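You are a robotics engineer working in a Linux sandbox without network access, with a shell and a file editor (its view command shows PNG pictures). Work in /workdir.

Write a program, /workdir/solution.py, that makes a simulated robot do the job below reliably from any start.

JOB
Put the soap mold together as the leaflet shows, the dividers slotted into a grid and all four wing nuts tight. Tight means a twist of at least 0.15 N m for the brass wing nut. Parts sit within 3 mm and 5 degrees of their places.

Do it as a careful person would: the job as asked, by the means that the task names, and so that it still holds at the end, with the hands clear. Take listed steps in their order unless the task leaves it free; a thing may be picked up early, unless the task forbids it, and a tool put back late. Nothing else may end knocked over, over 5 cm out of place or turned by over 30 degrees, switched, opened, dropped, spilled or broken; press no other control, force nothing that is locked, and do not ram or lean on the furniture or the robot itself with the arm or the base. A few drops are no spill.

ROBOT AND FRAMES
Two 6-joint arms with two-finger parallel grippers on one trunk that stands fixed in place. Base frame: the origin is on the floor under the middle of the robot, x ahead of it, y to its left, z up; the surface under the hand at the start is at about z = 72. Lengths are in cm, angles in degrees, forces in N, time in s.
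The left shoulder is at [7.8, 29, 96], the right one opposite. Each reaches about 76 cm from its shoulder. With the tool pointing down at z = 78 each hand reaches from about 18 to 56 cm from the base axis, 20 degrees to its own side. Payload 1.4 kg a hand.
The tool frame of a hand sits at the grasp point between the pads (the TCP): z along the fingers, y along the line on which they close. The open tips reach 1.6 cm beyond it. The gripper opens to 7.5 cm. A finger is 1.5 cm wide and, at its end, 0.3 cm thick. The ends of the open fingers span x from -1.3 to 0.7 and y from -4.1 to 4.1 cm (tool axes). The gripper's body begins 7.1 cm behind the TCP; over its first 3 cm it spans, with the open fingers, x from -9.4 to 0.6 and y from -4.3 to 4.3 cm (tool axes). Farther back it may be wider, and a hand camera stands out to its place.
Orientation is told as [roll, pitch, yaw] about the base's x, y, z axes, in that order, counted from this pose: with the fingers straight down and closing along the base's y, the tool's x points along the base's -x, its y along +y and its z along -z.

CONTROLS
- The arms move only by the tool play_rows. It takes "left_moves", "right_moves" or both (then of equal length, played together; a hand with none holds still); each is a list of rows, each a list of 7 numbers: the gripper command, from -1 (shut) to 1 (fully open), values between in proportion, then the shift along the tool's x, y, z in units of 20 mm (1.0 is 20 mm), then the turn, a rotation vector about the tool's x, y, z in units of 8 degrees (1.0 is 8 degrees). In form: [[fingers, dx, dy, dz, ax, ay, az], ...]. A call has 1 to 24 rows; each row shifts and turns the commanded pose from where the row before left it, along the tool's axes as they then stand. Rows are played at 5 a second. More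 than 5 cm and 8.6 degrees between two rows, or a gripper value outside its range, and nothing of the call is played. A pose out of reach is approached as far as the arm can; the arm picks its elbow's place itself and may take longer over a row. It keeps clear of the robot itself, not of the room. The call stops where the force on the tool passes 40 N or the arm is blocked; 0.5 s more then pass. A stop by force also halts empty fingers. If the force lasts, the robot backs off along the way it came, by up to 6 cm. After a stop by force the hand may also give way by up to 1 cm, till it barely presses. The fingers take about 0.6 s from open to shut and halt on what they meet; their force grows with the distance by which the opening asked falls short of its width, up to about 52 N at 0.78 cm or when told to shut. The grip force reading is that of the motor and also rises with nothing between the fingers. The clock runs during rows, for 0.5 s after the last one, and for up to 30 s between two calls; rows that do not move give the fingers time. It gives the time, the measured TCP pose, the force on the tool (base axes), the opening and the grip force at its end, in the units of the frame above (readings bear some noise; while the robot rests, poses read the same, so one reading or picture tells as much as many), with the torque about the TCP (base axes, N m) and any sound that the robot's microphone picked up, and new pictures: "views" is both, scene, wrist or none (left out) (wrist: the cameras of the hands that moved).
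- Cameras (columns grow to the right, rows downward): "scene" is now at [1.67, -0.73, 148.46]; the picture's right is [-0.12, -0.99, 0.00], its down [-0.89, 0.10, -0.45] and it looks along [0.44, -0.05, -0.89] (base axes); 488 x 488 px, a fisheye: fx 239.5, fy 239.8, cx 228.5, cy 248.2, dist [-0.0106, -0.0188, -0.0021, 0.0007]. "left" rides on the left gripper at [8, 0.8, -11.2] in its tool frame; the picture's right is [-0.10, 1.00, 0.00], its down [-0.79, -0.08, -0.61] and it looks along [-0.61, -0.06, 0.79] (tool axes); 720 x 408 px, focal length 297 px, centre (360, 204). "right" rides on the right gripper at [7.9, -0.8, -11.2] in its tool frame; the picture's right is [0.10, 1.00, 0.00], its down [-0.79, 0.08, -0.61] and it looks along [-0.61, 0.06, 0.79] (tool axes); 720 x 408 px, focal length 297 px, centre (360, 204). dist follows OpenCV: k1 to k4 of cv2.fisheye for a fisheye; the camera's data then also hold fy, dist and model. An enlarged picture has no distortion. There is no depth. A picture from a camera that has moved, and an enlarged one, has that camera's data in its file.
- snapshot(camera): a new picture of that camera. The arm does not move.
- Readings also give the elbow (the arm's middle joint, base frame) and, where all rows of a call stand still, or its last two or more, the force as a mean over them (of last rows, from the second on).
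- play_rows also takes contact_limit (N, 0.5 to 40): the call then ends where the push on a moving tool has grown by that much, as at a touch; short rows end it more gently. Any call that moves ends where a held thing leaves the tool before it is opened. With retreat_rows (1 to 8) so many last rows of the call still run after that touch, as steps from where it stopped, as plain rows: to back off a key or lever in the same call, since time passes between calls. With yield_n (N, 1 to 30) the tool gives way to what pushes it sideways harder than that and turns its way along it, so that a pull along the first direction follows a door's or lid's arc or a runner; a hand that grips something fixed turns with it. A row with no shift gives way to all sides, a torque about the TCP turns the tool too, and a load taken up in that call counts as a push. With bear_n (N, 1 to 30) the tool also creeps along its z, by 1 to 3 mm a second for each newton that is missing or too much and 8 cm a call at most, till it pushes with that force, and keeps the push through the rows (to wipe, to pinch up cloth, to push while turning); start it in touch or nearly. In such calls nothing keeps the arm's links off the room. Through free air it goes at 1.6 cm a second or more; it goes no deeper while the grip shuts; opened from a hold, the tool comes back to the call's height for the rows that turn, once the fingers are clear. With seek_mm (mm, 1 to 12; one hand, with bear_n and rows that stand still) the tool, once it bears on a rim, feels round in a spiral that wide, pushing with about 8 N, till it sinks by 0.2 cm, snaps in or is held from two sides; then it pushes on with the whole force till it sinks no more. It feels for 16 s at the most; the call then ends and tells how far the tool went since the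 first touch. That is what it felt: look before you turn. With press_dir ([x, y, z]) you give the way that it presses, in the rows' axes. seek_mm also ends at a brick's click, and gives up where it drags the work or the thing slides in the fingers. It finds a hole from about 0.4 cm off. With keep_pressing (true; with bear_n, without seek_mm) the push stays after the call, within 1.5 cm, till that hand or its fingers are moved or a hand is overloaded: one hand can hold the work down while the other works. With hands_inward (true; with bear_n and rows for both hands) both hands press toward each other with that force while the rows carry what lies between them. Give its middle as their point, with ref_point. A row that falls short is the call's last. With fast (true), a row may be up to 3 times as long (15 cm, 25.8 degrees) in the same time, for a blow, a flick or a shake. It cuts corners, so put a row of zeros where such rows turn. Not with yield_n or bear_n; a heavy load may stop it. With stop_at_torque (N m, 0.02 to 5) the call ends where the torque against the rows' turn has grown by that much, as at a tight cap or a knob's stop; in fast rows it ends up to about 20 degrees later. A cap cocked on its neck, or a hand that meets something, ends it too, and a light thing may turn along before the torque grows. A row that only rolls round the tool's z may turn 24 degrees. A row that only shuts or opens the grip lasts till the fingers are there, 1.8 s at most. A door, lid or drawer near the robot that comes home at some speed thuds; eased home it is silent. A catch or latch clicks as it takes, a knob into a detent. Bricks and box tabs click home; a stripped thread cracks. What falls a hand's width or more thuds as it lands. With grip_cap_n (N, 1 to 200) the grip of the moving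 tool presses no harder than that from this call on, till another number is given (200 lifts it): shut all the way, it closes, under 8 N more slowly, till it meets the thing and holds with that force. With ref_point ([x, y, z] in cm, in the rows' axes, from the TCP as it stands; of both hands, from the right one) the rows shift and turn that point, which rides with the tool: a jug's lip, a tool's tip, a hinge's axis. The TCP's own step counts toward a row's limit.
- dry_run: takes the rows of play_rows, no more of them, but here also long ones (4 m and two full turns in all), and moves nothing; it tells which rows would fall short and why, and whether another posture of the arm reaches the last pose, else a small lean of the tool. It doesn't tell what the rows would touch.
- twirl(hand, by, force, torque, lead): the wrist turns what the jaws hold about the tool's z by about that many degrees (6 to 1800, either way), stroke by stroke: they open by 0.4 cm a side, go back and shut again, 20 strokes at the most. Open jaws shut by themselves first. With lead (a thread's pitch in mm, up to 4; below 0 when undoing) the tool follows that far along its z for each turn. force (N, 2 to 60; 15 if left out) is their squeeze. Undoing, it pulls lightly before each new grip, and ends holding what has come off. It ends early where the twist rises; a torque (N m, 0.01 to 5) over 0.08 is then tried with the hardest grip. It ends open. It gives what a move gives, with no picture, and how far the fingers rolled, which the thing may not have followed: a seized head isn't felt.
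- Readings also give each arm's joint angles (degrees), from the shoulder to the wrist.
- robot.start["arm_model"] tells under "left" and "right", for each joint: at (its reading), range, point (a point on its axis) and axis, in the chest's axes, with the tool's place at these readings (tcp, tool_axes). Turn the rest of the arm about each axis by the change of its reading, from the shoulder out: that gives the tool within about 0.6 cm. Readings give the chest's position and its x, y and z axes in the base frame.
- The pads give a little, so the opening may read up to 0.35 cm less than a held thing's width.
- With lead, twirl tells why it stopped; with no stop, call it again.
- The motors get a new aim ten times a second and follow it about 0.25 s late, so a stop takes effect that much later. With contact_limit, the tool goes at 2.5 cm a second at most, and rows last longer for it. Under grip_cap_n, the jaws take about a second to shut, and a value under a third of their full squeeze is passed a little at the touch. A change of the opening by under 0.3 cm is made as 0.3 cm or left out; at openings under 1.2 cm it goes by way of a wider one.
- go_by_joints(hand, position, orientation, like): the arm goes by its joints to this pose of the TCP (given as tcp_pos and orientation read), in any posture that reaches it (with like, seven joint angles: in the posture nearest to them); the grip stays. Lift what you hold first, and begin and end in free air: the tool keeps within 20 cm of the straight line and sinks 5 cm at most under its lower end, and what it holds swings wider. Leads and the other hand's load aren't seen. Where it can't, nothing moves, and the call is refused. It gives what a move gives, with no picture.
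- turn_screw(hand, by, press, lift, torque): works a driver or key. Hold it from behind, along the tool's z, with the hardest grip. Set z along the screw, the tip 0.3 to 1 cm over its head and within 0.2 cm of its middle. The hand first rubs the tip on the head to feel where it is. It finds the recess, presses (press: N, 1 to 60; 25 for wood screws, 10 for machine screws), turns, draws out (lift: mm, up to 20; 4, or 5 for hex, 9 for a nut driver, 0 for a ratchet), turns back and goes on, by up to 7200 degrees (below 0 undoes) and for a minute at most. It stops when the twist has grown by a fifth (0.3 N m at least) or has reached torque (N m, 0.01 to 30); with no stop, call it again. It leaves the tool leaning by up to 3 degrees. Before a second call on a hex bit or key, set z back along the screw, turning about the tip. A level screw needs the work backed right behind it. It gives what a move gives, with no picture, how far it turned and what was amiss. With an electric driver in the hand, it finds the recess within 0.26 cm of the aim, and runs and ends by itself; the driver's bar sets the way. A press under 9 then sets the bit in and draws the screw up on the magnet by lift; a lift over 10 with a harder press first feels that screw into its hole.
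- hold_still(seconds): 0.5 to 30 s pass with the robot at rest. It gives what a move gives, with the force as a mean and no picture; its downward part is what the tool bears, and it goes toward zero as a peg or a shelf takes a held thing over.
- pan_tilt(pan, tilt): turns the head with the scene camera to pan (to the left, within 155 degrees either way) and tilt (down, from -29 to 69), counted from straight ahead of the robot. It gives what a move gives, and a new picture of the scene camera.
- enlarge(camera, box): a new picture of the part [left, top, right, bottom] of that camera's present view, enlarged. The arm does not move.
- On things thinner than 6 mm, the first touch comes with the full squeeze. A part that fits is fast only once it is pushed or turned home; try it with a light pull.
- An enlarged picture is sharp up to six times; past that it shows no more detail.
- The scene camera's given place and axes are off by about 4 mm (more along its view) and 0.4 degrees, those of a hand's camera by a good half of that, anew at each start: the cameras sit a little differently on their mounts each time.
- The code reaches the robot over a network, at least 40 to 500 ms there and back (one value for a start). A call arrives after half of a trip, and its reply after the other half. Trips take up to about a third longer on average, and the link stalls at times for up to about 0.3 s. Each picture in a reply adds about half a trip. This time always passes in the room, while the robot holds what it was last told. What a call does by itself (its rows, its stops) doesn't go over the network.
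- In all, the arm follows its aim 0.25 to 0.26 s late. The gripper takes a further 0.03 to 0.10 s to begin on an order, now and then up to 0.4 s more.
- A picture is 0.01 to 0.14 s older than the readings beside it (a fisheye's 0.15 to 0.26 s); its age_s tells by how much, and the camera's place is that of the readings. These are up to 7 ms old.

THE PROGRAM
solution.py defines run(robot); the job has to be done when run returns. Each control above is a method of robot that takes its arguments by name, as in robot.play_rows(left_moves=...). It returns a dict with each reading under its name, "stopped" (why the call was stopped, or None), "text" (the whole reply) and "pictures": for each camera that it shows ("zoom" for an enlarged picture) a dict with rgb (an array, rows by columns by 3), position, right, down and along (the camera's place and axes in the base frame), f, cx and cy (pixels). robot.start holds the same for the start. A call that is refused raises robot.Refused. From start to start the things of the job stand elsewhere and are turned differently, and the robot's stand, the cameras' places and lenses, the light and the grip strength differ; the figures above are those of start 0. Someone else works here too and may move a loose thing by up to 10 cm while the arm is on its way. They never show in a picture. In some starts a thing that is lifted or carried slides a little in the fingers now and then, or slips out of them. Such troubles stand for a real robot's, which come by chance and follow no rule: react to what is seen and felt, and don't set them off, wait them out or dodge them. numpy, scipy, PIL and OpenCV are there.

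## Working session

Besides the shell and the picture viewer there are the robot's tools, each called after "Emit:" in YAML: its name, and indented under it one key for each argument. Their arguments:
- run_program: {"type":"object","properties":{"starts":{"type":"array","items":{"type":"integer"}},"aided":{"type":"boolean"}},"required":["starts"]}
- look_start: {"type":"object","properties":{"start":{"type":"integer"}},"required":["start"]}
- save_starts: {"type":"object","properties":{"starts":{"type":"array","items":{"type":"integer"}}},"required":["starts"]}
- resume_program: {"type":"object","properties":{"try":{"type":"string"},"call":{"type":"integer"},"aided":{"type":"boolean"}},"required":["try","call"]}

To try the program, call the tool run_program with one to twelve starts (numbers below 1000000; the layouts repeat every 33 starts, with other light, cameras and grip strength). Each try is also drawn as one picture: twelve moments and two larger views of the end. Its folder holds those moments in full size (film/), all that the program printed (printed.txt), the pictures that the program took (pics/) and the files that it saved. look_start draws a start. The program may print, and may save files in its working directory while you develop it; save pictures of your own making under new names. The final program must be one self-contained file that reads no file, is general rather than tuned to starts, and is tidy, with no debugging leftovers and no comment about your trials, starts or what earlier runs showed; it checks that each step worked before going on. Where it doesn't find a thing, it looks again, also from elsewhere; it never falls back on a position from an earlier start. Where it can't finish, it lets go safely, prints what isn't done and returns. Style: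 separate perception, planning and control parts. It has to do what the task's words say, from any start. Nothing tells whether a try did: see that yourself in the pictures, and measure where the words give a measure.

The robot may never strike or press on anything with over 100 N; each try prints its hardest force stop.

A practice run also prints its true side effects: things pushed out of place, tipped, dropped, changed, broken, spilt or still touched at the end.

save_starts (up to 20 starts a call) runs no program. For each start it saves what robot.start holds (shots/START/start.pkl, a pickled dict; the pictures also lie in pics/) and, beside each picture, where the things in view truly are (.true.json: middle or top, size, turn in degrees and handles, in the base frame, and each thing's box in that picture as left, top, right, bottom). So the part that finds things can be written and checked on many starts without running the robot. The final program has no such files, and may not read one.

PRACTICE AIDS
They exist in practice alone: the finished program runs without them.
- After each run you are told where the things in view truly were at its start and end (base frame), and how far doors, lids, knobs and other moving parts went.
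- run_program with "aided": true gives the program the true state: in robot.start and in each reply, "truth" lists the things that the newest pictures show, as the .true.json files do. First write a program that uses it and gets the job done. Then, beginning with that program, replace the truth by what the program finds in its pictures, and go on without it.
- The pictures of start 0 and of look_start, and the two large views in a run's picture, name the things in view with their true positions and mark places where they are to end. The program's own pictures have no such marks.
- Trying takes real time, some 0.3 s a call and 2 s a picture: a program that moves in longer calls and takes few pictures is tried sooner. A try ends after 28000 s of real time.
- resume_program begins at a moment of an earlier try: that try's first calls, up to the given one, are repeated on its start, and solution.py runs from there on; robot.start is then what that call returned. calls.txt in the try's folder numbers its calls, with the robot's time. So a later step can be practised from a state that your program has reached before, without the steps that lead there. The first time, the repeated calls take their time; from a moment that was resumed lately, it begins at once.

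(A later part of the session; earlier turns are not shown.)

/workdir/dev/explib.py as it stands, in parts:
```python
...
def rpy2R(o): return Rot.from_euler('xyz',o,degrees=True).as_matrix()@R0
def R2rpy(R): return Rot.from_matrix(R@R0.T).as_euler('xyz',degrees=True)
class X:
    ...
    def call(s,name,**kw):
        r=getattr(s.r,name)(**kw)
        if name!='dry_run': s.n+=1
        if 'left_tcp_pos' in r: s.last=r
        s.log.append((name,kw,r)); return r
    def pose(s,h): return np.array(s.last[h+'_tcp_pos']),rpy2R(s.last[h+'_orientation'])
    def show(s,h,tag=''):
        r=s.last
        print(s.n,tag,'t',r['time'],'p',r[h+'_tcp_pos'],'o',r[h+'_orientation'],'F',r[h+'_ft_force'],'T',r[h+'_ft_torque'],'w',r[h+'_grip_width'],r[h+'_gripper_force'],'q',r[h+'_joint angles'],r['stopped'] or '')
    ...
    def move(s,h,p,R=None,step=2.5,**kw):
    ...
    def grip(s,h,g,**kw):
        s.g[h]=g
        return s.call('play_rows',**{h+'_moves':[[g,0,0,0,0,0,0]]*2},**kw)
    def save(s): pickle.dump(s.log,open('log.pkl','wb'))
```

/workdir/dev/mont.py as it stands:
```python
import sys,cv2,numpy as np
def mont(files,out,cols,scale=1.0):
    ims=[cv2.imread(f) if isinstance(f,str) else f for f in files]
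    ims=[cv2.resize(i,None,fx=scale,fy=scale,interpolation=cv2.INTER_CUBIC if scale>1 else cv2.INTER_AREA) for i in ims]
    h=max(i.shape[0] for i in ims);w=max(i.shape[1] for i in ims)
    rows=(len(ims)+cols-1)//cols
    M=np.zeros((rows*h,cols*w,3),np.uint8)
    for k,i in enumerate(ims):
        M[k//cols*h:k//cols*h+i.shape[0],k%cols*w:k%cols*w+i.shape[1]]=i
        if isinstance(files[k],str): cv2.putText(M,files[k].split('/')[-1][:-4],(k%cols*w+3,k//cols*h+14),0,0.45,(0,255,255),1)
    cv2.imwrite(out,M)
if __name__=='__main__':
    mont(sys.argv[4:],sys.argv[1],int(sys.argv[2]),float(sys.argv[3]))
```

```bash
cd /workdir; head -36 runs/005_start0/printed.txt | cut -c1-220; ls runs/005_start0 runs/005_start0/pics; python3 - <<'EOF'
import pickle
L=pickle.load(open('runs/005_start0/log.pkl','rb'))
seen=set()
for n,kw,r in L:
    for t in r.get('truth',[]):
        k=str(t)
        if k not in seen and ('base' in k or 'holder' in k or 'leaf' in k): seen.add(k);print(n,t)
EOF
```

```text
2 move t 4.1 p [39.78, 5.37, 88.44] o [0.0, 0.0, -0.2] F [-5.7, 4.3, -0.7] T [-0.01, 0.08, -0.05] w 7.5 0.1 q [32.9, 44.1, 0.0, 65.4, 70.6, 90.0, 32.6] 
3 zero t 5.0 p [39.81, 5.33, 88.43] o [0.0, 0.0, -0.2] F [-5.2, 2.7, -0.4] T [0.0, 0.08, -0.06] w 7.5 0.0 q [32.9, 44.1, 0.0, 65.4, 70.5, 90.0, 32.6] 
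4 zero t 6.0 p [39.81, 5.32, 88.43] o [0.0, 0.0, -0.2] F [-5.0, 2.3, 0.2] T [-0.01, 0.05, -0.05] w 7.5 0.1 q [32.9, 44.1, 0.0, 65.4, 70.5, 90.0, 32.6] 
5 zero t 6.9 p [39.81, 5.32, 88.43] o [0.0, -0.1, -0.3] F [-3.5, 2.4, -0.2] T [0.04, 0.06, -0.05] w 7.5 0.1 q [32.9, 44.1, 0.0, 65.3, 70.5, 90.0, 32.6] 
6 ax0 1 t 7.8 p [39.82, 5.3, 88.42] o [0.0, -0.1, -0.3] F [-3.6, 2.7, -0.9] T [0.01, 0.03, -0.07] w 7.5 0.0 q [32.9, 44.1, 0.0, 65.3, 70.5, 90.0, 32.7] 
7 ax0 1 t 8.7 p [39.75, 5.18, 88.41] o [0.0, -0.1, -0.3] F [-0.7, 1.6, 0.1] T [-0.01, 0.03, -0.03] w 7.5 0.2 q [33.1, 44.1, 0.0, 65.4, 70.4, 90.0, 32.8] 
8 ax0 1 t 9.6 p [39.81, 5.1, 88.42] o [-0.2, -0.3, -0.3] F [0.1, 0.6, 0.7] T [-0.01, 0.01, -0.04] w 7.5 0.1 q [33.1, 44.1, 0.0, 65.4, 70.1, 90.0, 32.9] 
9 ax0 1 t 10.6 p [39.77, 5.1, 88.34] o [-0.2, -0.2, -0.3] F [1.2, -0.8, 0.2] T [-0.01, 0.04, -0.02] w 7.5 0.0 q [33.1, 44.1, 0.0, 65.5, 70.1, 90.0, 32.9] 
10 ax0 1 t 11.5 p [39.69, 5.14, 88.21] o [-0.1, -0.1, -0.3] F [1.8, -0.8, 1.3] T [-0.01, 0.04, -0.02] w 7.5 0.1 q [33.1, 44.0, 0.0, 65.9, 69.9, 90.0, 32.9] 
11 ax0 -1 t 12.4 p [39.68, 5.14, 88.21] o [-0.1, -0.1, -0.3] F [1.4, -0.9, 1.1] T [0.0, 0.05, -0.01] w 7.5 0.1 q [33.2, 44.0, 0.0, 65.9, 69.9, 90.0, 32.9] 
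12 ax0 -1 t 13.3 p [39.68, 5.14, 88.2] o [0.0, -0.1, -0.3] F [-0.4, 1.8, -0.1] T [-0.01, 0.02, -0.03] w 7.5 0.2 q [33.1, 44.1, 0.0, 65.9, 69.9, 90.0, 32.9] 
13 ax0 -1 t 14.3 p [39.7, 5.14, 88.22] o [-0.1, -0.1, -0.3] F [-3.2, 2.3, -0.7] T [-0.04, -0.01, -0.04] w 7.5 0.0 q [33.1, 44.1, 0.0, 65.8, 69.9, 90.0, 32.9] 
14 ax0 -1 t 15.2 p [39.82, 5.05, 88.3] o [-0.2, -0.3, -0.3] F [-5.7, 5.0, -1.1] T [0.0, -0.03, -0.04] w 7.5 0.1 q [33.2, 44.2, 0.0, 65.5, 70.0, 90.0, 32.9] 
15 ax0 -1 t 16.1 p [39.89, 5.01, 88.28] o [-0.2, -0.4, -0.3] F [-4.8, 3.2, -0.3] T [-0.01, 0.01, -0.05] w 7.5 0.1 q [33.1, 44.3, 0.0, 65.2, 70.0, 90.0, 32.9] 
16 ax1 1 t 17.0 p [40.01, 5.04, 88.38] o [-0.3, -0.5, -0.2] F [-0.9, 0.5, 0.5] T [0.01, 0.04, 0.03] w 7.5 0.2 q [33.0, 44.4, 0.0, 64.9, 70.2, 90.0, 32.9] 
17 ax1 1 t 17.9 p [40.01, 5.04, 88.38] o [-0.3, -0.5, -0.2] F [-2.1, 1.9, 0.3] T [-0.03, -0.01, -0.01] w 7.5 0.1 q [33.1, 44.4, 0.0, 64.8, 70.2, 90.0, 32.9] 
18 ax1 1 t 18.8 p [40.05, 5.09, 88.39] o [-0.3, -0.5, -0.1] F [-0.5, 0.9, 0.3] T [-0.02, 0.03, 0.03] w 7.5 0.1 q [33.0, 44.4, 0.0, 64.8, 70.2, 90.0, 32.9] 
19 ax1 1 t 19.7 p [40.08, 5.13, 88.39] o [-0.3, -0.5, -0.1] F [-0.1, -1.1, 0.4] T [-0.02, 0.08, 0.04] w 7.5 0.0 q [32.9, 44.4, 0.0, 64.9, 70.1, 90.0, 32.8] 
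20 ax1 1 t 20.6 p [40.02, 5.19, 88.25] o [-0.2, -0.4, 0.0] F [0.6, -1.1, 1.5] T [0.01, 0.01, 0.02] w 7.5 0.0 q [32.9, 44.4, 0.0, 65.3, 70.0, 90.0, 32.8] 
21 ax1 -1 t 21.6 p [40.01, 5.19, 88.24] o [-0.2, -0.3, 0.0] F [-2.8, 2.5, -0.3] T [-0.03, 0.02, 0.04] w 7.5 0.0 q [32.9, 44.4, 0.0, 65.2, 70.0, 90.0, 32.8] 
22 ax1 -1 t 22.5 p [39.95, 5.12, 88.24] o [-0.2, -0.3, -0.1] F [-7.4, 4.8, -0.8] T [-0.09, -0.06, -0.02] w 7.5 0.1 q [33.0, 44.5, 0.0, 65.1, 70.1, 90.0, 32.9] 
23 ax1 -1 t 23.4 p [39.95, 5.1, 88.26] o [-0.2, -0.3, -0.2] F [-3.2, 1.7, -0.3] T [0.0, 0.0, 0.03] w 7.5 0.0 q [33.0, 44.4, 0.0, 65.1, 70.1, 90.0, 32.9] 
24 ax1 -1 t 24.3 p [39.95, 5.1, 88.26] o [-0.2, -0.3, -0.2] F [-1.9, 1.4, -0.7] T [-0.03, 0.02, -0.01] w 7.5 0.1 q [33.0, 44.4, 0.0, 65.1, 70.1, 90.0, 32.9] 
25 ax1 -1 t 25.2 p [39.91, 5.05, 88.25] o [-0.2, -0.3, -0.2] F [-3.5, 2.9, -0.7] T [0.01, -0.01, -0.02] w 7.5 0.0 q [33.1, 44.4, 0.0, 65.1, 70.1, 90.0, 32.9] 
26 ax2 1 t 26.1 p [39.93, 5.04, 88.24] o [-0.2, -0.3, -0.2] F [-2.2, 1.4, -0.4] T [-0.04, 0.02, -0.01] w 7.5 0.0 q [33.1, 44.5, 0.0, 65.1, 70.1, 90.0, 32.9] 
27 ax2 1 t 27.1 p [39.92, 5.01, 88.22] o [-0.2, -0.3, -0.3] F [-2.2, 1.6, 0.1] T [0.0, 0.03, -0.02] w 7.5 0.1 q [33.1, 44.5, 0.0, 65.1, 70.0, 90.0, 32.9] 
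28 ax2 1 t 28.0 p [39.94, 5.05, 88.16] o [-0.2, -0.3, -0.2] F [-2.8, 3.1, 0.0] T [0.01, 0.03, 0.03] w 7.5 0.1 q [33.1, 44.6, 0.0, 65.1, 70.0, 90.0, 32.9] 
29 ax2 1 t 28.9 p [39.98, 5.04, 88.15] o [-0.2, -0.4, -0.2] F [-2.3, 1.3, 0.6] T [0.01, 0.07, -0.04] w 7.5 0.1 q [33.1, 44.6, 0.0, 65.1, 69.9, 90.0, 32.9] 
30 ax2 1 t 29.8 p [40.09, 4.92, 88.11] o [-0.4, -0.6, -0.2] F [-0.2, 0.3, 1.3] T [-0.01, 0.03, -0.01] w 7.5 0.0 q [33.1, 44.6, 0.0, 65.1, 69.6, 90.0, 32.9] 
31 ax2 -1 t 30.7 p [40.09, 4.94, 88.11] o [-0.4, -0.6, -0.2] F [0.4, 0.5, 0.8] T [-0.02, 0.03, -0.02] w 7.5 0.1 q [33.1, 44.6, 0.0, 65.1, 69.6, 90.0, 32.9] 
32 ax2 -1 t 31.6 p [40.09, 4.95, 88.11] o [-0.4, -0.6, -0.2] F [-1.0, 1.1, 1.0] T [-0.05, 0.01, 0.0] w 7.5 0.0 q [33.1, 44.6, 0.0, 65.1, 69.6, 90.0, 32.9] 
33 ax2 -1 t 32.5 p [40.04, 4.95, 88.13] o [-0.3, -0.5, -0.2] F [2.0, 0.4, 0.7] T [0.01, 0.03, -0.03] w 7.5 0.0 q [33.1, 44.6, 0.0, 65.1, 69.7, 90.0, 32.9] 
34 ax2 -1 t 33.5 p [40.01, 5.0, 88.14] o [-0.2, -0.4, -0.2] F [-2.8, 1.6, 0.0] T [-0.03, -0.01, -0.01] w 7.5 0.1 q [33.1, 44.6, 0.0, 65.1, 69.9, 90.0, 32.9] 
35 ax2 -1 t 34.4 p [39.97, 5.02, 88.23] o [-0.2, -0.3, -0.2] F [-3.0, 2.8, -0.4] T [-0.01, -0.02, 0.0] w 7.5 0.1 q [33.1, 44.6, 0.0, 64.9, 70.1, 90.0, 32.9] 
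real 25.78269672393799
taken
runs/005_start0:
calls.txt
film
film.png
log.pkl
pics
printed.txt
solution.py

runs/005_start0/pics:
000_left.json
000_left.png
000_right.json
000_right.png
000_scene.json
000_scene.png
042_left.json
042_left.png
043_scene.json
043_scene.png
044_zoom.json
044_zoom.png
045_right.json
045_right.png
047_left.json
047_left.png
049_left.json
049_left.png
052_left.json
052_left.png
057_left.json
057_left.png
058_zoom.json
058_zoom.png
061_left.json
061_left.png
062_zoom.json
062_zoom.png
064_zoom.json
064_zoom.png
snapshot {'name': 'soap mold base', 'centre': [55.0, -2.0, 76.8], 'size': [29.0, 21.0, 9.7], 'yaw': -90.0, 'tilt': 0, 'foot_top_z': [72.0, 81.7]}
snapshot {'name': 'wide divider holder', 'centre': [46.2, -27.2, 73.0], 'size': [16.8, 10.4, 2.0], 'yaw': -85.0, 'tilt': 0, 'foot_top_z': [72.0, 74.0]}
snapshot {'name': 'soap mold leaflet', 'centre': [82.9, -2.0, 85.3], 'size': [42.0, 19.3, 26.5], 'yaw': -90.0, 'tilt': 0, 'foot_top_z': [72.0, 98.5]}
play_rows {'name': 'narrow divider holder', 'centre': [49.5, 31.6, 73.0], 'size': [8.4, 18.0, 2.0], 'yaw': -88.0, 'tilt': 0, 'foot_top_z': [72.0, 74.0]}
```

```bash
cd /workdir; P=runs/005_start0/pics; python3 dev/mont.py /tmp/m.png 2 1 $P/042_left.png $P/045_right.png $P/047_left.png $P/049_left.png $P/052_left.png $P/061_left.png $P/044_zoom.png $P/062_zoom.png; cat runs/005_start0/calls.txt | tail -30
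```

```text
26 26.1 s play_rows
27 27.1 s play_rows
28 28.0 s play_rows
29 28.9 s play_rows
30 29.8 s play_rows
31 30.7 s play_rows
32 31.6 s play_rows
33 32.5 s play_rows
34 33.5 s play_rows
35 34.4 s play_rows
36 34.6 s snapshot
37 36.1 s pan_tilt
38 36.4 s enlarge
39 36.7 s snapshot
40 38.7 s play_rows
41 39.0 s snapshot
42 40.3 s play_rows
43 40.5 s snapshot
44 42.1 s play_rows
45 42.4 s snapshot
46 43.7 s play_rows
47 45.5 s play_rows
48 48.3 s play_rows
49 48.5 s snapshot
50 48.9 s enlarge
51 53.5 s play_rows
52 53.7 s snapshot
53 54.0 s enlarge
54 55.8 s play_rows
55 56.1 s enlarge
```

View /tmp/m.png

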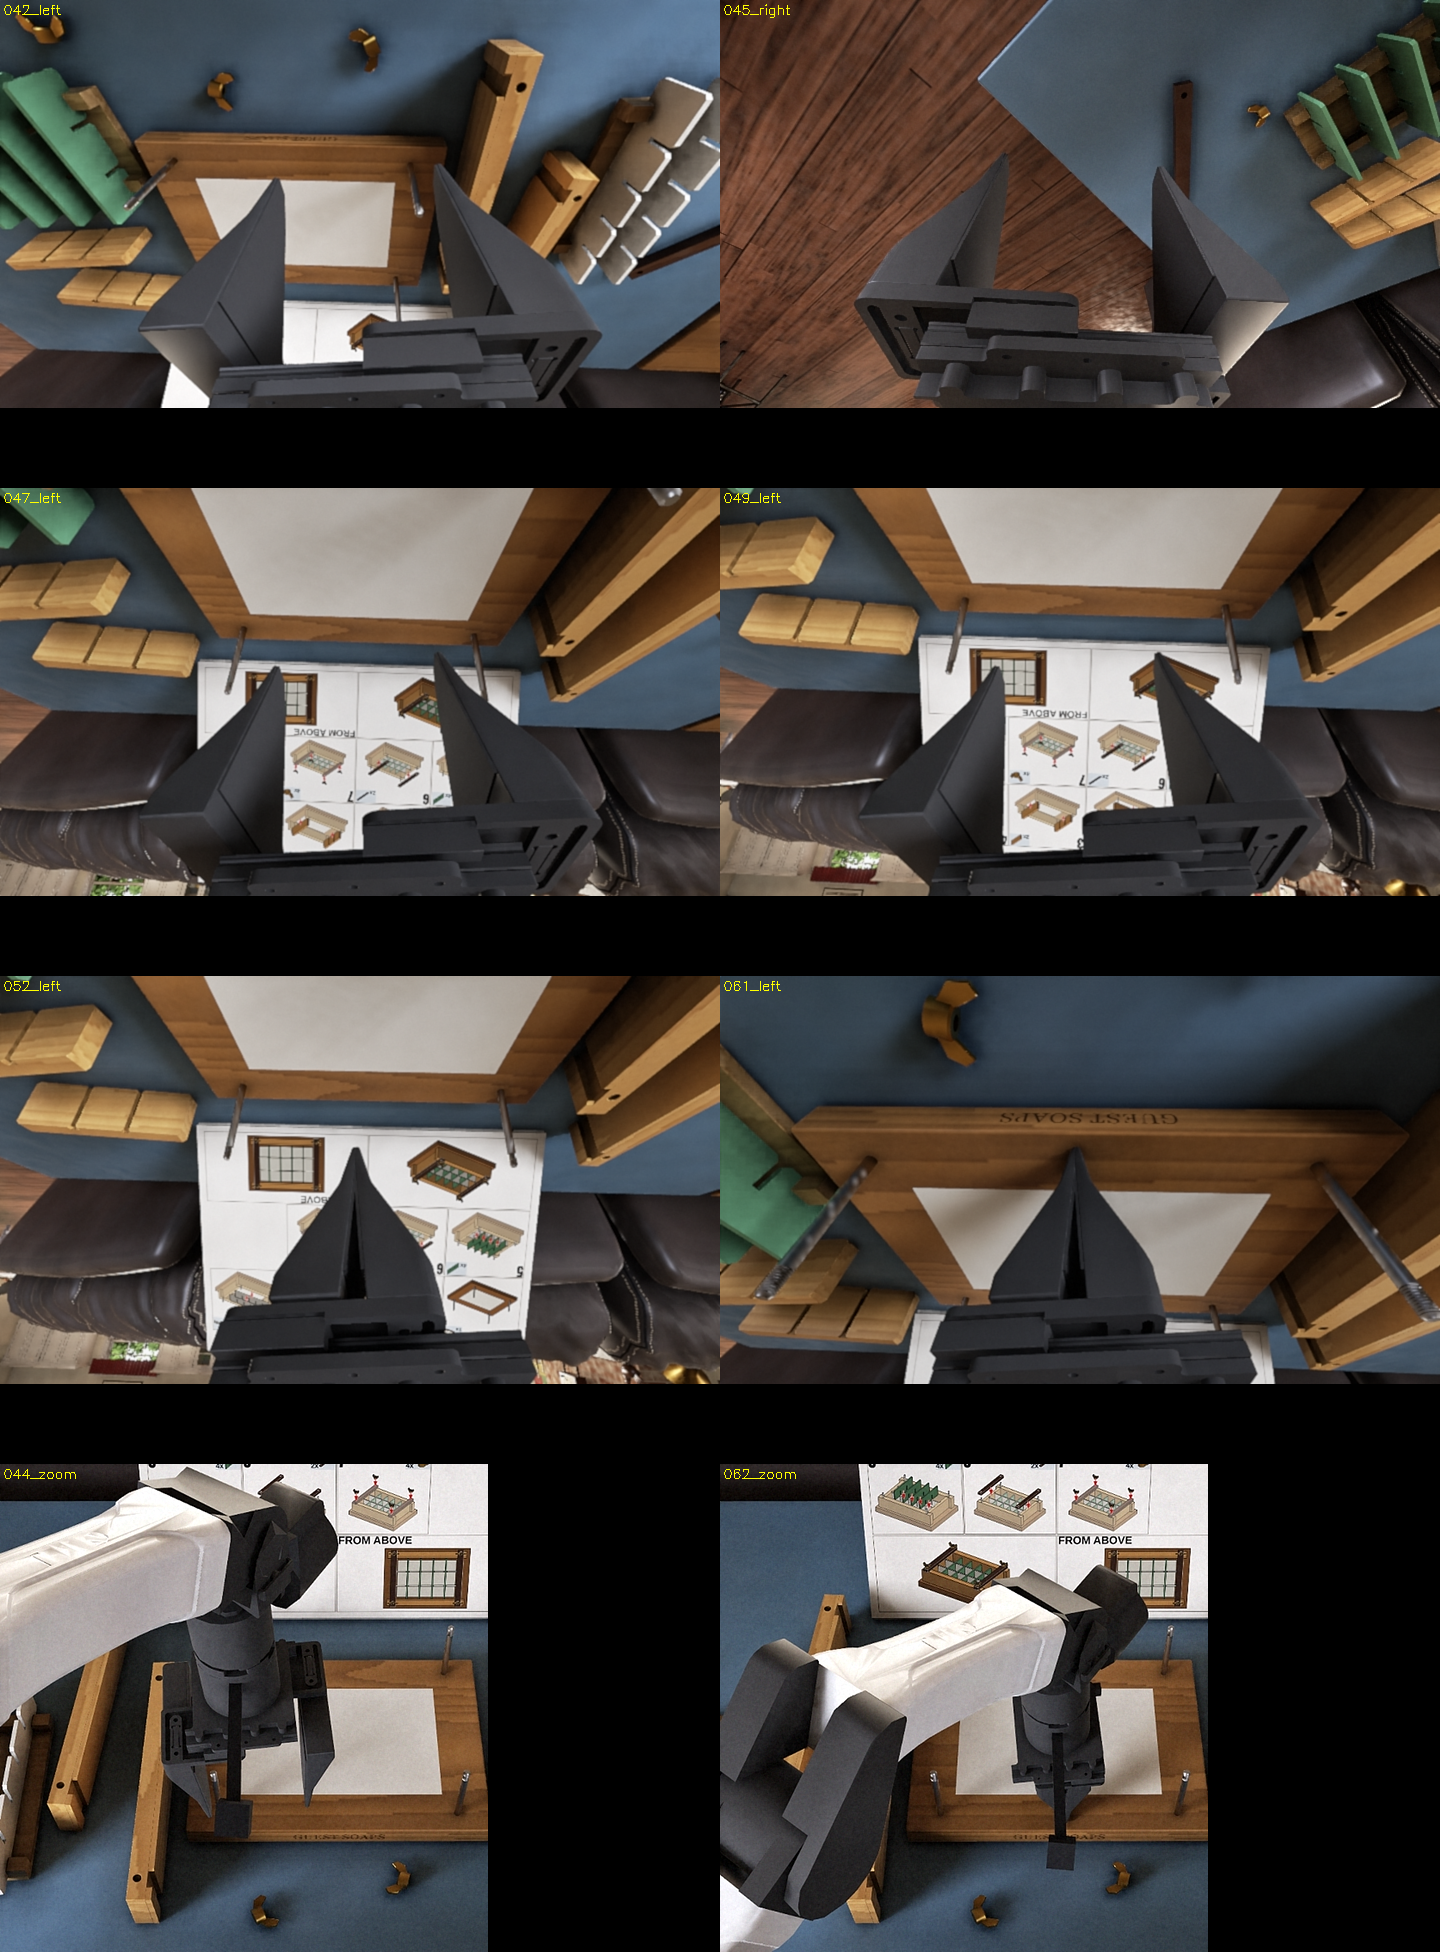

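```bash
cd /workdir; cat > dev/e2.py <<'EOF'
def run(robot):
    x=X(robot); h='left'; x.g[h]=-1
    x.show(h,'start')
    x.move(h,[42.1,-1.7,73.9],[0,-15,0],step=.5);x.show(h,'move')
    x.call('snapshot',camera='left')
    r=x.move(h,[46.5,-1.7,73.9],[0,-15,0],step=.3,contact_limit=20);x.show(h,'push');print(r['text'][:400])
    r=x.call('snapshot',camera='left')
    print([t for t in r['truth'] if 'base' in t['name']])
    x.move(h,[40,-1.7,86],[0,-10,0]);x.show(h,'move')
    r=x.call('snapshot',camera='left')
    print([t for t in r['truth'] if 'base' in t['name']])
    x.move(h,[36,10,86],[0,0,0]);x.show(h,'move')
    for d in (0.1,0.2,0.4):
      for ax in range(3):
        for sg in (1,-1):
            for i in range(4):
                row=[-1,0,0,0,0,0,0];row[1+ax]=d*sg
                x.call('play_rows',left_moves=[row]);x.show(h,f'ax{ax} {sg*d*2}')
    x.save()
EOF
cat dev/explib.py dev/e2.py > solution.py
```

```text
(no output)
```

Emit:
resume_program:
  try: "005_start0"
  call: 48
  aided: true

```text
start 0: the program ran to its end; ended at 125 s after 79 calls; force stops 0; side effects: none; picture: runs/006_start0/film.png
truly, at the start (base frame, cm): long mold wall middle [49.6, 15.8, 74.5], turned 1.0 degrees; short mold wall middle [59.3, -30.0, 74.5], turned -83.0 degrees; dark clamp bar middle [38.5, -48.8, 72.6], turned -29.0 degrees; long mold wall middle [59.3, 23.2, 74.5], turned -4.0 degrees; short mold wall middle [68.0, -28.6, 74.5], turned -96.0 degrees; dark clamp bar middle [56.3, 46.7, 72.6], turned 139.0 degrees; long white divider middle [49.4, 33.7, 75.0], turned 2.0 degrees; long white divider middle [49.5, 29.5, 75.0], turned 2.0 degrees; short green divider middle [45.6, -20.9, 75.0], turned 5.0 degrees; short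 green divider middle [46.0, -25.1, 75.0], turned 5.0 degrees; short green divider middle [46.4, -29.3, 75.0], turned 5.0 degrees; short green divider middle [46.8, -33.5, 75.0], turned 5.0 degrees; brass wing nut middle [40.3, -7.5, 72.7], turned 163.0 degrees; brass wing nut middle [35.6, -20.3, 72.7], turned -95.0 degrees; brass wing nut middle [36.9, 5.0, 72.7], turned 28.0 degrees; brass wing nut middle [39.4, -38.6, 72.7], turned 1.0 degrees
truly, at the end (base frame, cm): long mold wall middle [49.6, 15.8, 74.5], turned 1.0 degrees; short mold wall middle [59.3, -30.0, 74.5], turned -83.0 degrees; dark clamp bar middle [38.5, -48.8, 72.6], turned -29.0 degrees; long mold wall middle [59.3, 23.2, 74.5], turned -4.0 degrees; short mold wall middle [68.0, -28.6, 74.5], turned -96.0 degrees; long white divider middle [49.4, 33.7, 75.0], turned 2.0 degrees; long white divider middle [49.5, 29.5, 75.0], turned 2.0 degrees; short green divider middle [45.6, -20.9, 75.0], turned 5.0 degrees; short green divider middle [46.0, -25.1, 75.0], turned 5.0 degrees; short green divider middle [46.4, -29.3, 75.0], turned 5.0 degrees; short green divider middle [46.8, -33.5, 75.0], turned 5.0 degrees; brass wing nut middle [40.3, -7.5, 72.7], turned 163.0 degrees; brass wing nut middle [36.9, 5.0, 72.7], turned 28.0 degrees; brass wing nut middle [39.4, -38.6, 72.7], turned 1.0 degrees; soap mold base middle [55.0, -2.0, 76.8], turned -90.0 degrees; narrow divider holder middle [49.5, 31.6, 73.0], turned -88.0 degrees
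 [2.1, -2.2, 1.4] T [0.05, 0.03, 0.07] w 0.0 40.0 q [29.9, 30.5, 0.0, 92.0, 56.4, 90.4, 30.1] 
65 ax1 0.8 t 112.3 p [35.91, 11.3, 86.13] o [0.3, -0.3, 0.3] F [5.1, -4.6, -0.6] T [0.03, -0.01, 0.08] w 0.0 40.4 q [28.7, 30.3, 0.0, 93.5, 56.1, 90.4, 29.0] 
66 ax1 0.8 t 113.3 p [35.92, 12.03, 86.12] o [0.3, -0.3, 0.2] F [4.9, -3.9, 0.7] T [0.0, -0.02, 0.09] w 0.0 39.7 q [27.8, 29.5, 0.0, 94.6, 55.7, 90.4, 28.0] 
67 ax1 0.8 t 114.2 p [35.91, 12.84, 86.17] o [0.3, -0.4, 0.2] F [4.1, -3.8, -0.3] T [0.06, 0.03, 0.06] w 0.0 39.4 q [26.7, 28.7, 0.0, 95.8, 55.4, 90.4, 27.0] 
68 ax1 -0.8 t 115.1 p [35.82, 12.55, 86.2] o [0.3, -0.3, 0.2] F [-4.4, 3.9, -0.6] T [0.0, -0.03, -0.04] w 0.0 39.5 q [27.2, 28.8, 0.0, 95.6, 55.4, 90.4, 27.4] 
69 ax1 -0.8 t 116.0 p [36.02, 11.51, 86.68] o [-0.2, -1.2, -0.1] F [-6.1, 4.3, -0.4] T [0.0, -0.07, -0.04] w 0.0 39.1 q [28.5, 28.9, 0.0, 94.1, 55.8, 90.4, 28.4] 
70 ax1 -0.8 t 117.0 p [36.04, 10.84, 86.73] o [-0.2, -1.3, 0.0] F [-1.9, 1.8, -0.5] T [-0.03, -0.03, -0.03] w 0.0 39.9 q [29.3, 29.6, 0.0, 92.9, 56.3, 90.4, 29.3] 
71 ax1 -0.8 t 117.9 p [35.97, 9.99, 86.78] o [-0.3, -1.3, 0.0] F [-3.9, 2.7, -0.2] T [0.0, -0.03, -0.06] w 0.0 39.8 q [30.4, 30.2, 0.0, 91.8, 56.7, 90.4, 30.3] 
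72 ax2 0.8 t 118.8 p [36.21, 9.91, 86.28] o [-0.4, -1.5, 0.0] F [-0.4, -0.3, 1.9] T [0.04, -0.03, -0.01] w 0.0 40.0 q [30.3, 30.9, 0.0, 91.9, 55.7, 90.4, 30.3] 
73 ax2 0.8 t 119.7 p [36.27, 9.82, 85.43] o [-0.4, -1.5, 0.0] F [1.6, -0.3, 1.4] T [0.06, 0.02, -0.03] w 0.0 39.8 q [30.4, 31.8, 0.0, 92.6, 54.2, 90.4, 30.3] 
74 ax2 0.8 t 120.7 p [36.37, 9.78, 84.69] o [-0.4, -1.5, 0.0] F [0.0, 0.2, 2.3] T [0.03, 0.02, -0.03] w 0.0 40.1 q [30.3, 32.5, 0.0, 93.2, 52.8, 90.4, 30.3] 
75 ax2 0.8 t 121.6 p [36.32, 9.77, 83.8] o [-0.4, -1.4, 0.0] F [0.5, -1.0, 2.1] T [0.07, 0.06, -0.03] w 0.0 39.9 q [30.4, 33.2, 0.0, 94.3, 51.1, 90.4, 30.3] 
76 ax2 -0.8 t 122.5 p [35.94, 9.99, 83.89] o [0.1, -0.6, 0.0] F [-1.1, 0.6, -1.1] T [0.0, -0.01, -0.06] w 0.0 40.6 q [30.4, 33.2, 0.0, 94.2, 52.1, 90.4, 30.3] 
77 ax2 -0.8 t 123.4 p [35.99, 9.99, 84.36] o [0.3, -0.3, -0.1] F [-0.8, 0.1, -2.2] T [-0.01, -0.02, -0.05] w 0.0 39.6 q [30.4, 33.2, 0.0, 93.1, 53.6, 90.4, 30.3] 
78 ax2 -0.8 t 124.4 p [35.92, 10.02, 85.05] o [0.4, -0.1, 0.0] F [1.2, -0.2, -2.2] T [0.0, -0.03, -0.03] w 0.0 40.3 q [30.4, 32.7, 0.0, 92.3, 55.1, 90.4, 30.3] 
79 ax2 -0.8 t 125.3 p [35.95, 10.0, 85.96] o [0.4, -0.1, 0.0] F [0.5, 1.3, -2.1] T [-0.01, -0.06, -0.06] w 0.0 39.8 q [30.4, 32.0, 0.0, 91.2, 56.9, 90.4, 30.4]
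```

```bash
cd /workdir; cut -c1-190 $(ls -d runs/* | tail -1)/printed.txt | head -70
```

```text
0 start t 48.3 p [42.1, -2.0, 76.3] o [-0.2, -10.2, 0.3] F [-1.3, -0.4, 0.1] T [0.03, 0.02, 0.08] w 0.0 39.7 q [40.4, 58.9, 0.0, 65.4, 47.8, 96.5, 40.3] 
1 move t 50.0 p [42.31, -1.73, 73.7] o [-0.6, -14.6, 0.2] F [-1.1, 1.1, 3.3] T [-0.12, 0.01, 0.04] w 0.0 39.8 q [41.0, 58.1, 0.0, 73.5, 36.9, 99.1, 40.2] 
3 push t 53.9 p [43.01, -1.72, 74.18] o [1.5, -9.3, -1.9] F [-9.9, 3.7, 3.2] T [-0.01, -0.17, 0.02] w 0.0 39.7 q [39.8, 64.4, 0.0, 59.7, 49.5, 96.9, 37.7] 
time: 53.9
left_tcp_pos: [43.01, -1.72, 74.18]
left_orientation: [1.5, -9.3, -1.9]
left_ft_force: [-9.9, 3.7, 3.2]
left_ft_torque: [-0.01, -0.17, 0.02]
left_grip_width: 0.0
left_gripper_force: 39.7
left_joint angles: [39.8, 64.4, 0.0, 59.7, 49.5, 96.9, 37.7]
left_elbow: [25.8, 13.49, 107.41]
right_tcp_pos: [20.03, -52.15, 96.88]
right_orientation: [-0.1, 0.2, -45.2]
right_ft_force: [0.7, -1.6, 0.6
[]
5 move t 56.0 p [42.05, -1.34, 84.41] o [-1.1, -15.3, 1.6] F [7.2, -6.1, -0.1] T [0.06, 0.0, -0.03] w 0.0 39.7 q [40.8, 46.8, 0.0, 69.0, 52.2, 99.4, 41.3] 
[]
7 move t 58.2 p [36.2, 9.58, 86.33] o [0.0, -0.8, 0.2] F [5.6, -2.7, -0.4] T [0.02, 0.0, 0.04] w 0.0 39.8 q [30.7, 31.9, 0.0, 90.3, 57.1, 90.4, 30.9] 
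8 ax0 0.2 t 59.2 p [35.88, 9.76, 86.31] o [0.2, -0.5, 0.2] F [5.6, -3.9, -0.3] T [0.03, -0.02, 0.01] w 0.0 39.9 q [30.7, 31.5, 0.0, 91.1, 57.0, 90.4, 30.9] 
9 ax0 0.2 t 60.1 p [35.67, 9.84, 86.21] o [0.2, -0.4, 0.1] F [2.5, -2.4, -0.1] T [0.07, 0.0, 0.03] w 0.0 39.4 q [30.8, 31.2, 0.0, 91.8, 56.8, 90.4, 30.9] 
10 ax0 0.2 t 61.0 p [35.46, 9.88, 86.18] o [0.3, -0.4, 0.0] F [3.7, -2.1, -0.3] T [0.06, -0.02, -0.02] w 0.0 39.6 q [30.9, 30.8, 0.0, 92.4, 56.5, 90.4, 30.9] 
11 ax0 0.2 t 61.9 p [35.3, 9.97, 86.26] o [0.2, -0.4, 0.0] F [4.2, -1.5, -0.5] T [0.03, -0.02, 0.03] w 0.0 39.8 q [30.9, 30.4, 0.0, 93.0, 56.4, 90.4, 30.9] 
12 ax0 -0.2 t 62.8 p [35.33, 10.02, 86.24] o [0.3, -0.4, 0.1] F [1.5, -0.4, -0.5] T [-0.02, -0.01, -0.05] w 0.0 39.9 q [30.8, 30.4, 0.0, 93.0, 56.4, 90.5, 30.9] 
13 ax0 -0.2 t 63.8 p [35.38, 10.0, 86.28] o [0.2, -0.4, 0.1] F [-2.2, 0.6, -1.6] T [0.01, -0.04, 0.02] w 0.0 40.2 q [30.8, 30.4, 0.0, 92.9, 56.5, 90.4, 30.9] 
14 ax0 -0.2 t 64.7 p [35.78, 9.81, 86.59] o [-0.1, -1.0, 0.2] F [-2.6, 2.3, -0.6] T [0.02, -0.01, 0.03] w 0.0 40.1 q [30.7, 30.5, 0.0, 91.9, 56.7, 90.4, 30.9] 
15 ax0 -0.2 t 65.6 p [35.89, 9.79, 86.69] o [-0.2, -1.2, 0.2] F [-3.5, 1.0, -0.1] T [-0.02, -0.05, 0.01] w 0.0 39.6 q [30.7, 30.5, 0.0, 91.7, 56.7, 90.4, 30.9] 
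16 ax1 0.2 t 66.7 p [35.97, 9.96, 86.74] o [-0.2, -1.1, 0.2] F [-0.2, 0.3, -0.7] T [0.02, 0.0, 0.05] w 0.0 39.7 q [30.4, 30.5, 0.0, 91.6, 56.9, 90.4, 30.7] 
17 ax1 0.2 t 67.6 p [36.04, 10.06, 86.71] o [-0.2, -1.1, 0.3] F [-1.9, 0.7, -0.3] T [0.0, 0.0, 0.03] w 0.0 40.0 q [30.2, 30.5, 0.0, 91.6, 56.9, 90.4, 30.5] 
18 ax1 0.2 t 68.5 p [36.12, 10.2, 86.71] o [-0.2, -1.1, 0.2] F [0.7, -1.3, -0.1] T [0.01, -0.02, 0.05] w 0.0 39.8 q [30.0, 30.4, 0.0, 91.6, 56.9, 90.4, 30.2] 
19 ax1 0.2 t 69.4 p [36.1, 10.47, 86.62] o [0.0, -0.9, 0.2] F [2.0, -2.0, 1.2] T [0.05, 0.01, 0.09] w 0.0 39.5 q [29.7, 30.4, 0.0, 91.9, 56.8, 90.4, 29.9] 
20 ax1 -0.2 t 70.3 p [36.09, 10.44, 86.62] o [0.0, -0.9, 0.2] F [0.0, -0.6, 0.4] T [0.05, 0.03, 0.01] w 0.0 40.6 q [29.7, 30.5, 0.0, 91.9, 56.8, 90.4, 29.9] 
21 ax1 -0.2 t 71.3 p [36.03, 10.35, 86.63] o [0.0, -0.9, 0.1] F [-1.3, 1.3, -0.1] T [0.02, 0.01, 0.0] w 0.0 40.0 q [29.9, 30.5, 0.0, 91.9, 56.8, 90.4, 30.0] 
22 ax1 -0.2 t 72.2 p [35.97, 10.26, 86.63] o [0.0, -0.9, 0.0] F [-2.7, 2.3, -0.5] T [0.0, -0.02, -0.03] w 0.0 40.4 q [30.1, 30.5, 0.0, 91.9, 56.9, 90.4, 30.1] 
23 ax1 -0.2 t 73.1 p [36.05, 10.12, 86.7] o [-0.2, -1.1, 0.0] F [-2.3, 2.1, -0.5] T [0.02, 0.01, -0.04] w 0.0 40.4 q [30.2, 30.5, 0.0, 91.6, 56.9, 90.4, 30.1] 
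24 ax2 0.2 t 74.0 p [36.06, 10.11, 86.65] o [-0.1, -1.1, 0.0] F [-0.9, 1.8, 0.8] T [0.03, 0.01, -0.04] w 0.0 39.1 q [30.2, 30.6, 0.0, 91.6, 56.8, 90.4, 30.2] 
25 ax2 0.2 t 75.0 p [36.1, 10.07, 86.53] o [-0.2, -1.1, 0.0] F [-1.8, 2.3, 1.0] T [0.02, 0.05, -0.07] w 0.0 40.4 q [30.2, 30.8, 0.0, 91.6, 56.6, 90.4, 30.2] 
26 ax2 0.2 t 75.9 p [36.19, 9.94, 86.48] o [-0.3, -1.4, 0.0] F [0.3, 1.0, 1.0] T [0.07, 0.01, -0.02] w 0.0 39.9 q [30.3, 30.8, 0.0, 91.6, 56.2, 90.4, 30.2] 
27 ax2 0.2 t 76.8 p [36.27, 9.92, 86.35] o [-0.4, -1.6, 0.0] F [-0.3, 0.7, 1.7] T [0.07, -0.02, -0.07] w 0.0 40.2 q [30.3, 30.9, 0.0, 91.7, 55.8, 90.4, 30.2] 
28 ax2 -0.2 t 77.7 p [36.25, 9.91, 86.37] o [-0.4, -1.5, 0.0] F [-0.8, 0.7, 0.3] T [0.0, -0.03, -0.05] w 0.0 39.9 q [30.3, 30.8, 0.0, 91.7, 55.9, 90.4, 30.3] 
29 ax2 -0.2 t 78.6 p [36.19, 9.93, 86.41] o [-0.3, -1.4, 0.0] F [-2.8, 2.1, -0.5] T [0.03, -0.04, -0.03] w 0.0 39.7 q [30.3, 30.9, 0.0, 91.7, 56.1, 90.4, 30.3] 
30 ax2 -0.2 t 79.6 p [36.1, 9.99, 86.49] o [-0.2, -1.2, 0.0] F [-2.2, 2.0, -0.1] T [0.04, 0.0, 0.01] w 0.0 40.0 q [30.3, 30.9, 0.0, 91.5, 56.5, 90.4, 30.3] 
31 ax2 -0.2 t 80.5 p [36.05, 10.03, 86.51] o [-0.1, -1.0, 0.0] F [-1.5, 1.8, -0.5] T [0.0, -0.05, -0.06] w 0.0 40.2 q [30.3, 30.9, 0.0, 91.5, 56.8, 90.4, 30.3] 
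32 ax0 0.4 t 81.4 p [35.85, 9.93, 86.39] o [0.0, -0.8, 0.0] F [3.4, -0.6, 0.0] T [0.03, 0.02, -0.06] w 0.0 39.3 q [30.6, 30.8, 0.0, 91.9, 56.5, 90.4, 30.5] 
33 ax0 0.4 t 82.3 p [35.22, 9.97, 86.08] o [0.3, -0.2, 0.0] F [4.3, -2.7, -0.2] T [0.07, 0.02, -0.02] w 0.0 40.3 q [31.0, 30.6, 0.0, 93.1, 56.3, 90.4, 31.0] 
34 ax0 0.4 t 83.3 p [34.87, 10.01, 86.18] o [0.3, -0.3, 0.0] F [3.2, -1.6, -0.4] T [0.04, 0.02, -0.06] w 0.0 40.0 q [31.2, 29.7, 0.0, 94.3, 55.9, 90.4, 31.2] 
35 ax0 0.4 t 84.2 p [34.41, 10.01, 86.26] o [0.3, -0.3, 0.0] F [4.7, -2.6, -0.6] T [0.0, 0.03, -0.03] w 0.0 39.9 q [31.5, 28.8, 0.0, 95.4, 55.6, 90.4, 31.5] 
36 ax0 -0.4 t 85.1 p [34.52, 10.03, 86.3] o [0.2, -0.4, 0.0] F [-1.1, 0.8, -0.9] T [-0.02, 0.01, -0.03] w 0.0 39.9 q [31.4, 28.9, 0.0, 95.2, 55.7, 90.4, 31.5] 
37 ax0 -0.4 t 86.0 p [35.19, 9.77, 86.71] o [-0.3, -1.3, 0.2] F [-2.4, 1.3, 0.1] T [0.05, -0.03, 0.01] w 0.0 39.7 q [31.2, 29.0, 0.0, 93.8, 55.9, 90.4, 31.4] 
38 ax0 -0.4 t 87.0 p [35.47, 9.67, 86.65] o [-0.3, -1.2, 0.2] F [-3.4, 2.0, -0.3] T [0.01, -0.06, 0.04] w 0.0 39.6 q [31.1, 29.8, 0.0, 92.8, 56.2, 90.4, 31.3] 
39 ax0 -0.4 t 87.9 p [35.86, 9.63, 86.68] o [-0.3, -1.2, 0.3] F [-5.1, 2.7, -0.7] T [0.03, -0.05, 0.04] w 0.0 40.1 q [30.9, 30.5, 0.0, 91.6, 56.7, 90.4, 31.1] 
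40 ax1 0.4 t 89.0 p [36.09, 10.0, 86.71] o [-0.3, -1.3, 0.3] F [2.1, -2.8, 1.4] T [0.03, -0.03, 0.02] w 0.0 39.8 q [30.3, 30.4, 0.0, 91.7, 56.6, 90.4, 30.5] 
41 ax1 0.4 t 89.9 p [36.03, 10.39, 86.5] o [-0.1, -1.0, 0.2] F [1.5, -1.2, 0.9] T [0.05, 0.0, 0.04] w 0.0 39.6 q [29.8, 30.4, 0.0, 92.1, 56.5, 90.4, 30.0] 
42 ax1 0.4 t 90.9 p [35.89, 10.92, 86.21] o [0.3, -0.4, 0.2] F [2.8, -1.6, 0.5] T [0.04, -0.02, 0.06] w 0.0 40.2 q [29.3, 30.4, 0.0, 93.0, 56.4, 90.4, 29.5] 
43 ax1 0.4 t 91.9 p [35.88, 11.4, 86.18] o [0.3, -0.3, 0.3] F [4.2, -3.1, 0.3] T [0.01, 0.03, 0.04] w 0.0 40.2 q [28.6, 30.1, 0.0, 93.6, 56.2, 90.4, 28.9] 
44 ax1 -0.4 t 92.8 p [35.8, 11.28, 86.18] o [0.3, -0.3, 0.1] F [0.2, 0.2, -1.0] T [0.04, -0.01, -0.05] w 0.0 39.8 q [28.9, 30.1, 0.0, 93.6, 56.2, 90.4, 29.0] 
45 ax1 -0.4 t 93.8 p [36.0, 10.96, 86.36] o [0.1, -0.7, 0.1] F [-3.4, 2.9, 0.3] T [-0.01, -0.06, -0.05] w 0.0 39.9 q [29.1, 30.2, 0.0, 93.0, 56.3, 90.4, 29.2] 
46 ax1 -0.4 t 94.7 p [36.14, 10.44, 86.71] o [-0.2, -1.2, 0.0] F [-4.2, 3.2, -0.4] T [-0.01, -0.08, -0.02] w 0.0 39.8 q [29.7, 30.2, 0.0, 92.1, 56.6, 90.4, 29.7] 
47 ax1 -0.4 t 95.8 p [36.08, 10.04, 86.69] o [-0.2, -1.2, 0.0] F [-5.4, 4.7, 0.1] T [0.0, -0.06, -0.02] w 0.0 39.6 q [30.2, 30.5, 0.0, 91.6, 56.7, 90.4, 30.2] 
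48 ax2 0.4 t 96.7 p [36.29, 9.92, 86.58] o [-0.4, -1.5, 0.0] F [0.9, 0.6, 0.7] T [0.06, -0.01, -0.05] w 0.0 39.8 q [30.2, 30.8, 0.0, 91.3, 56.3, 90.4, 30.2] 
49 ax2 0.4 t 97.6 p [36.31, 9.86, 86.19] o [-0.4, -1.5, 0.0] F [2.2, -1.3, 1.4] T [0.03, 0.06, -0.02] w 0.0 40.1 q [30.3, 31.2, 0.0, 91.7, 55.6, 90.4, 30.3] 
50 ax2 0.4 t 98.6 p [36.37, 9.92, 85.78] o [-0.4, -1.5, 0.0] F [2.5, -1.2, 1.3] T [0.03, 0.02, 0.01] w 0.0 39.5 q [30.2, 31.5, 0.0, 92.2, 54.8, 90.4, 30.2] 
51 ax2 0.4 t 99.5 p [36.29, 9.87, 85.46] o [-0.4, -1.5, 0.0] F [-0.7, 0.8, 0.9] T [0.04, 0.03, -0.05] w 0.0 40.0 q [30.3, 31.6, 0.0, 92.8, 54.1, 90.4, 30.3] 
52 ax2 -0.4 t 100.5 p [36.14, 10.01, 85.52] o [-0.2, -1.2, 0.0] F [-2.0, 0.9, 0.1] T [0.03, 0.01, -0.02] w 0.0 40.0 q [30.2, 31.5, 0.0, 92.8, 54.5, 90.4, 30.3] 
53 ax2 -0.4 t 101.4 p [35.99, 10.03, 85.63] o [0.0, -0.9, 0.0] F [-2.6, 1.6, -0.5] T [0.03, -0.02, -0.03] w 0.0 39.9 q [30.3, 31.5, 0.0, 92.6, 55.1, 90.4, 30.3] 
54 ax2 -0.4 t 102.3 p [35.96, 10.03, 85.81] o [0.1, -0.6, 0.0] F [-1.7, 1.5, -1.3] T [-0.02, -0.03, 0.0] w 0.0 40.2 q [30.3, 31.5, 0.0, 92.1, 55.8, 90.4, 30.3] 
55 ax2 -0.4 t 103.2 p [35.96, 10.03, 86.15] o [0.2, -0.4, 0.0] F [-2.3, 1.2, -1.3] T [-0.03, -0.07, -0.08] w 0.0 39.8 q [30.3, 31.5, 0.0, 91.4, 56.8, 90.4, 30.3] 
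56 ax0 0.8 t 104.1 p [35.4, 9.94, 86.09] o [0.2, -0.4, 0.1] F [5.0, -1.9, 0.1] T [0.01, 0.03, -0.08] w 0.0 39.9 q [30.8, 30.7, 0.0, 92.9, 56.2, 90.4, 30.9] 
57 ax0 0.8 t 105.0 p [34.52, 9.99, 86.14] o [0.3, -0.3, 0.0] F [3.9, -1.8, -0.6] T [0.01, 0.02, -0.04] w 0.0 39.9 q [31.5, 29.2, 0.0, 95.1, 55.6, 90.4, 31.5] 
58 ax0 0.8 t 105.9 p [33.78, 9.98, 86.14] o [0.2, -0.4, -0.1] F [5.1, -1.6, 0.0] T [0.09, 0.04, -0.02] w 0.0 40.2 q [32.1, 27.8, 0.0, 97.3, 54.7, 90.4, 32.0] 
```

```bash
cd /workdir; cat >> dev/explib.py <<'EOF'
class Y(X):
    """keeps the commanded pose"""
    def __init__(s,robot):
        super().__init__(robot); s.cmd={h:s.pose(h) for h in('left','right')}
    def move(s,h,p,R=None,step=2.5,**kw):
        p0,Ra=s.cmd[h]
        if R is None:R=Ra
        elif np.ndim(R)==1:R=rpy2R(R)
        rows=s.rows(h,p0,Ra,np.array(p,float),R,step)
        for i in range(0,len(rows),24):
            r=s.call('play_rows',**{h+'_moves':rows[i:i+24]},**kw)
            if r['stopped']:s.cmd[h]=s.pose(h);return r
        s.cmd[h]=(np.array(p,float),R)
        return r
    def joints(s,h,p,o,**kw):
        if np.ndim(o)==2:o=R2rpy(o)
        r=s.call('go_by_joints',hand=h,position=[float(v) for v in p],orientation=[float(v) for v in o],**kw); s.cmd[h]=(np.array(p,float),rpy2R(o)); return r
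    def truth(s,name):
        return [t for t in s.last.get('truth',[]) if name in t['name']]
EOF
cat > dev/e3.py <<'EOF'
def run(robot):
    x=Y(robot); h='left'
    x.joints('right',[20,-52,97],[0,0,-45])
    x.move(h,[46,9.3,88],[0,-10,0]);x.show(h,'move')
    x.grip(h,-0.2)
    x.move(h,[46.4,9.3,79],[0,-10,0],step=1.5);x.show(h,'move')
    x.grip(h,-1);x.show(h,'grip')
    x.call('snapshot',camera='left');print(x.truth('base'))
    for dx in (2,4,6,8,10):
        r=x.move(h,[46.4-dx,9.3,79],[0,-10,0],step=.5);x.show(h,'pull')
        r=x.call('snapshot',camera='left');print([t for t in r['truth'] if 'base' in t['name']])
    x.move(h,[46.4,9.3,79],[0,-10,0],step=1);x.show(h,'back')
    for dz in (2,4,6):
        r=x.move(h,[46.4,9.3,79+dz],[0,-10,0],step=.5);x.show(h,'lift')
    r=x.call('pan_tilt',pan=0,tilt=55);print([t for t in r['truth'] if 'base' in t['name']])
    x.call('enlarge',camera='scene',box=[150,180,270,300])
    x.move(h,[46.4,9.3,79],[0,-10,0],step=1);x.show(h,'back')
    x.grip(h,-0.2)
    x.move(h,[40,9.3,88],[0,-10,0],step=1);x.show(h,'back')
    r=x.call('snapshot',camera='left');print([t for t in r['truth'] if 'base' in t['name']])
    x.save()
EOF
cat dev/explib.py dev/e3.py > solution.py
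```

```text
(no output)
```

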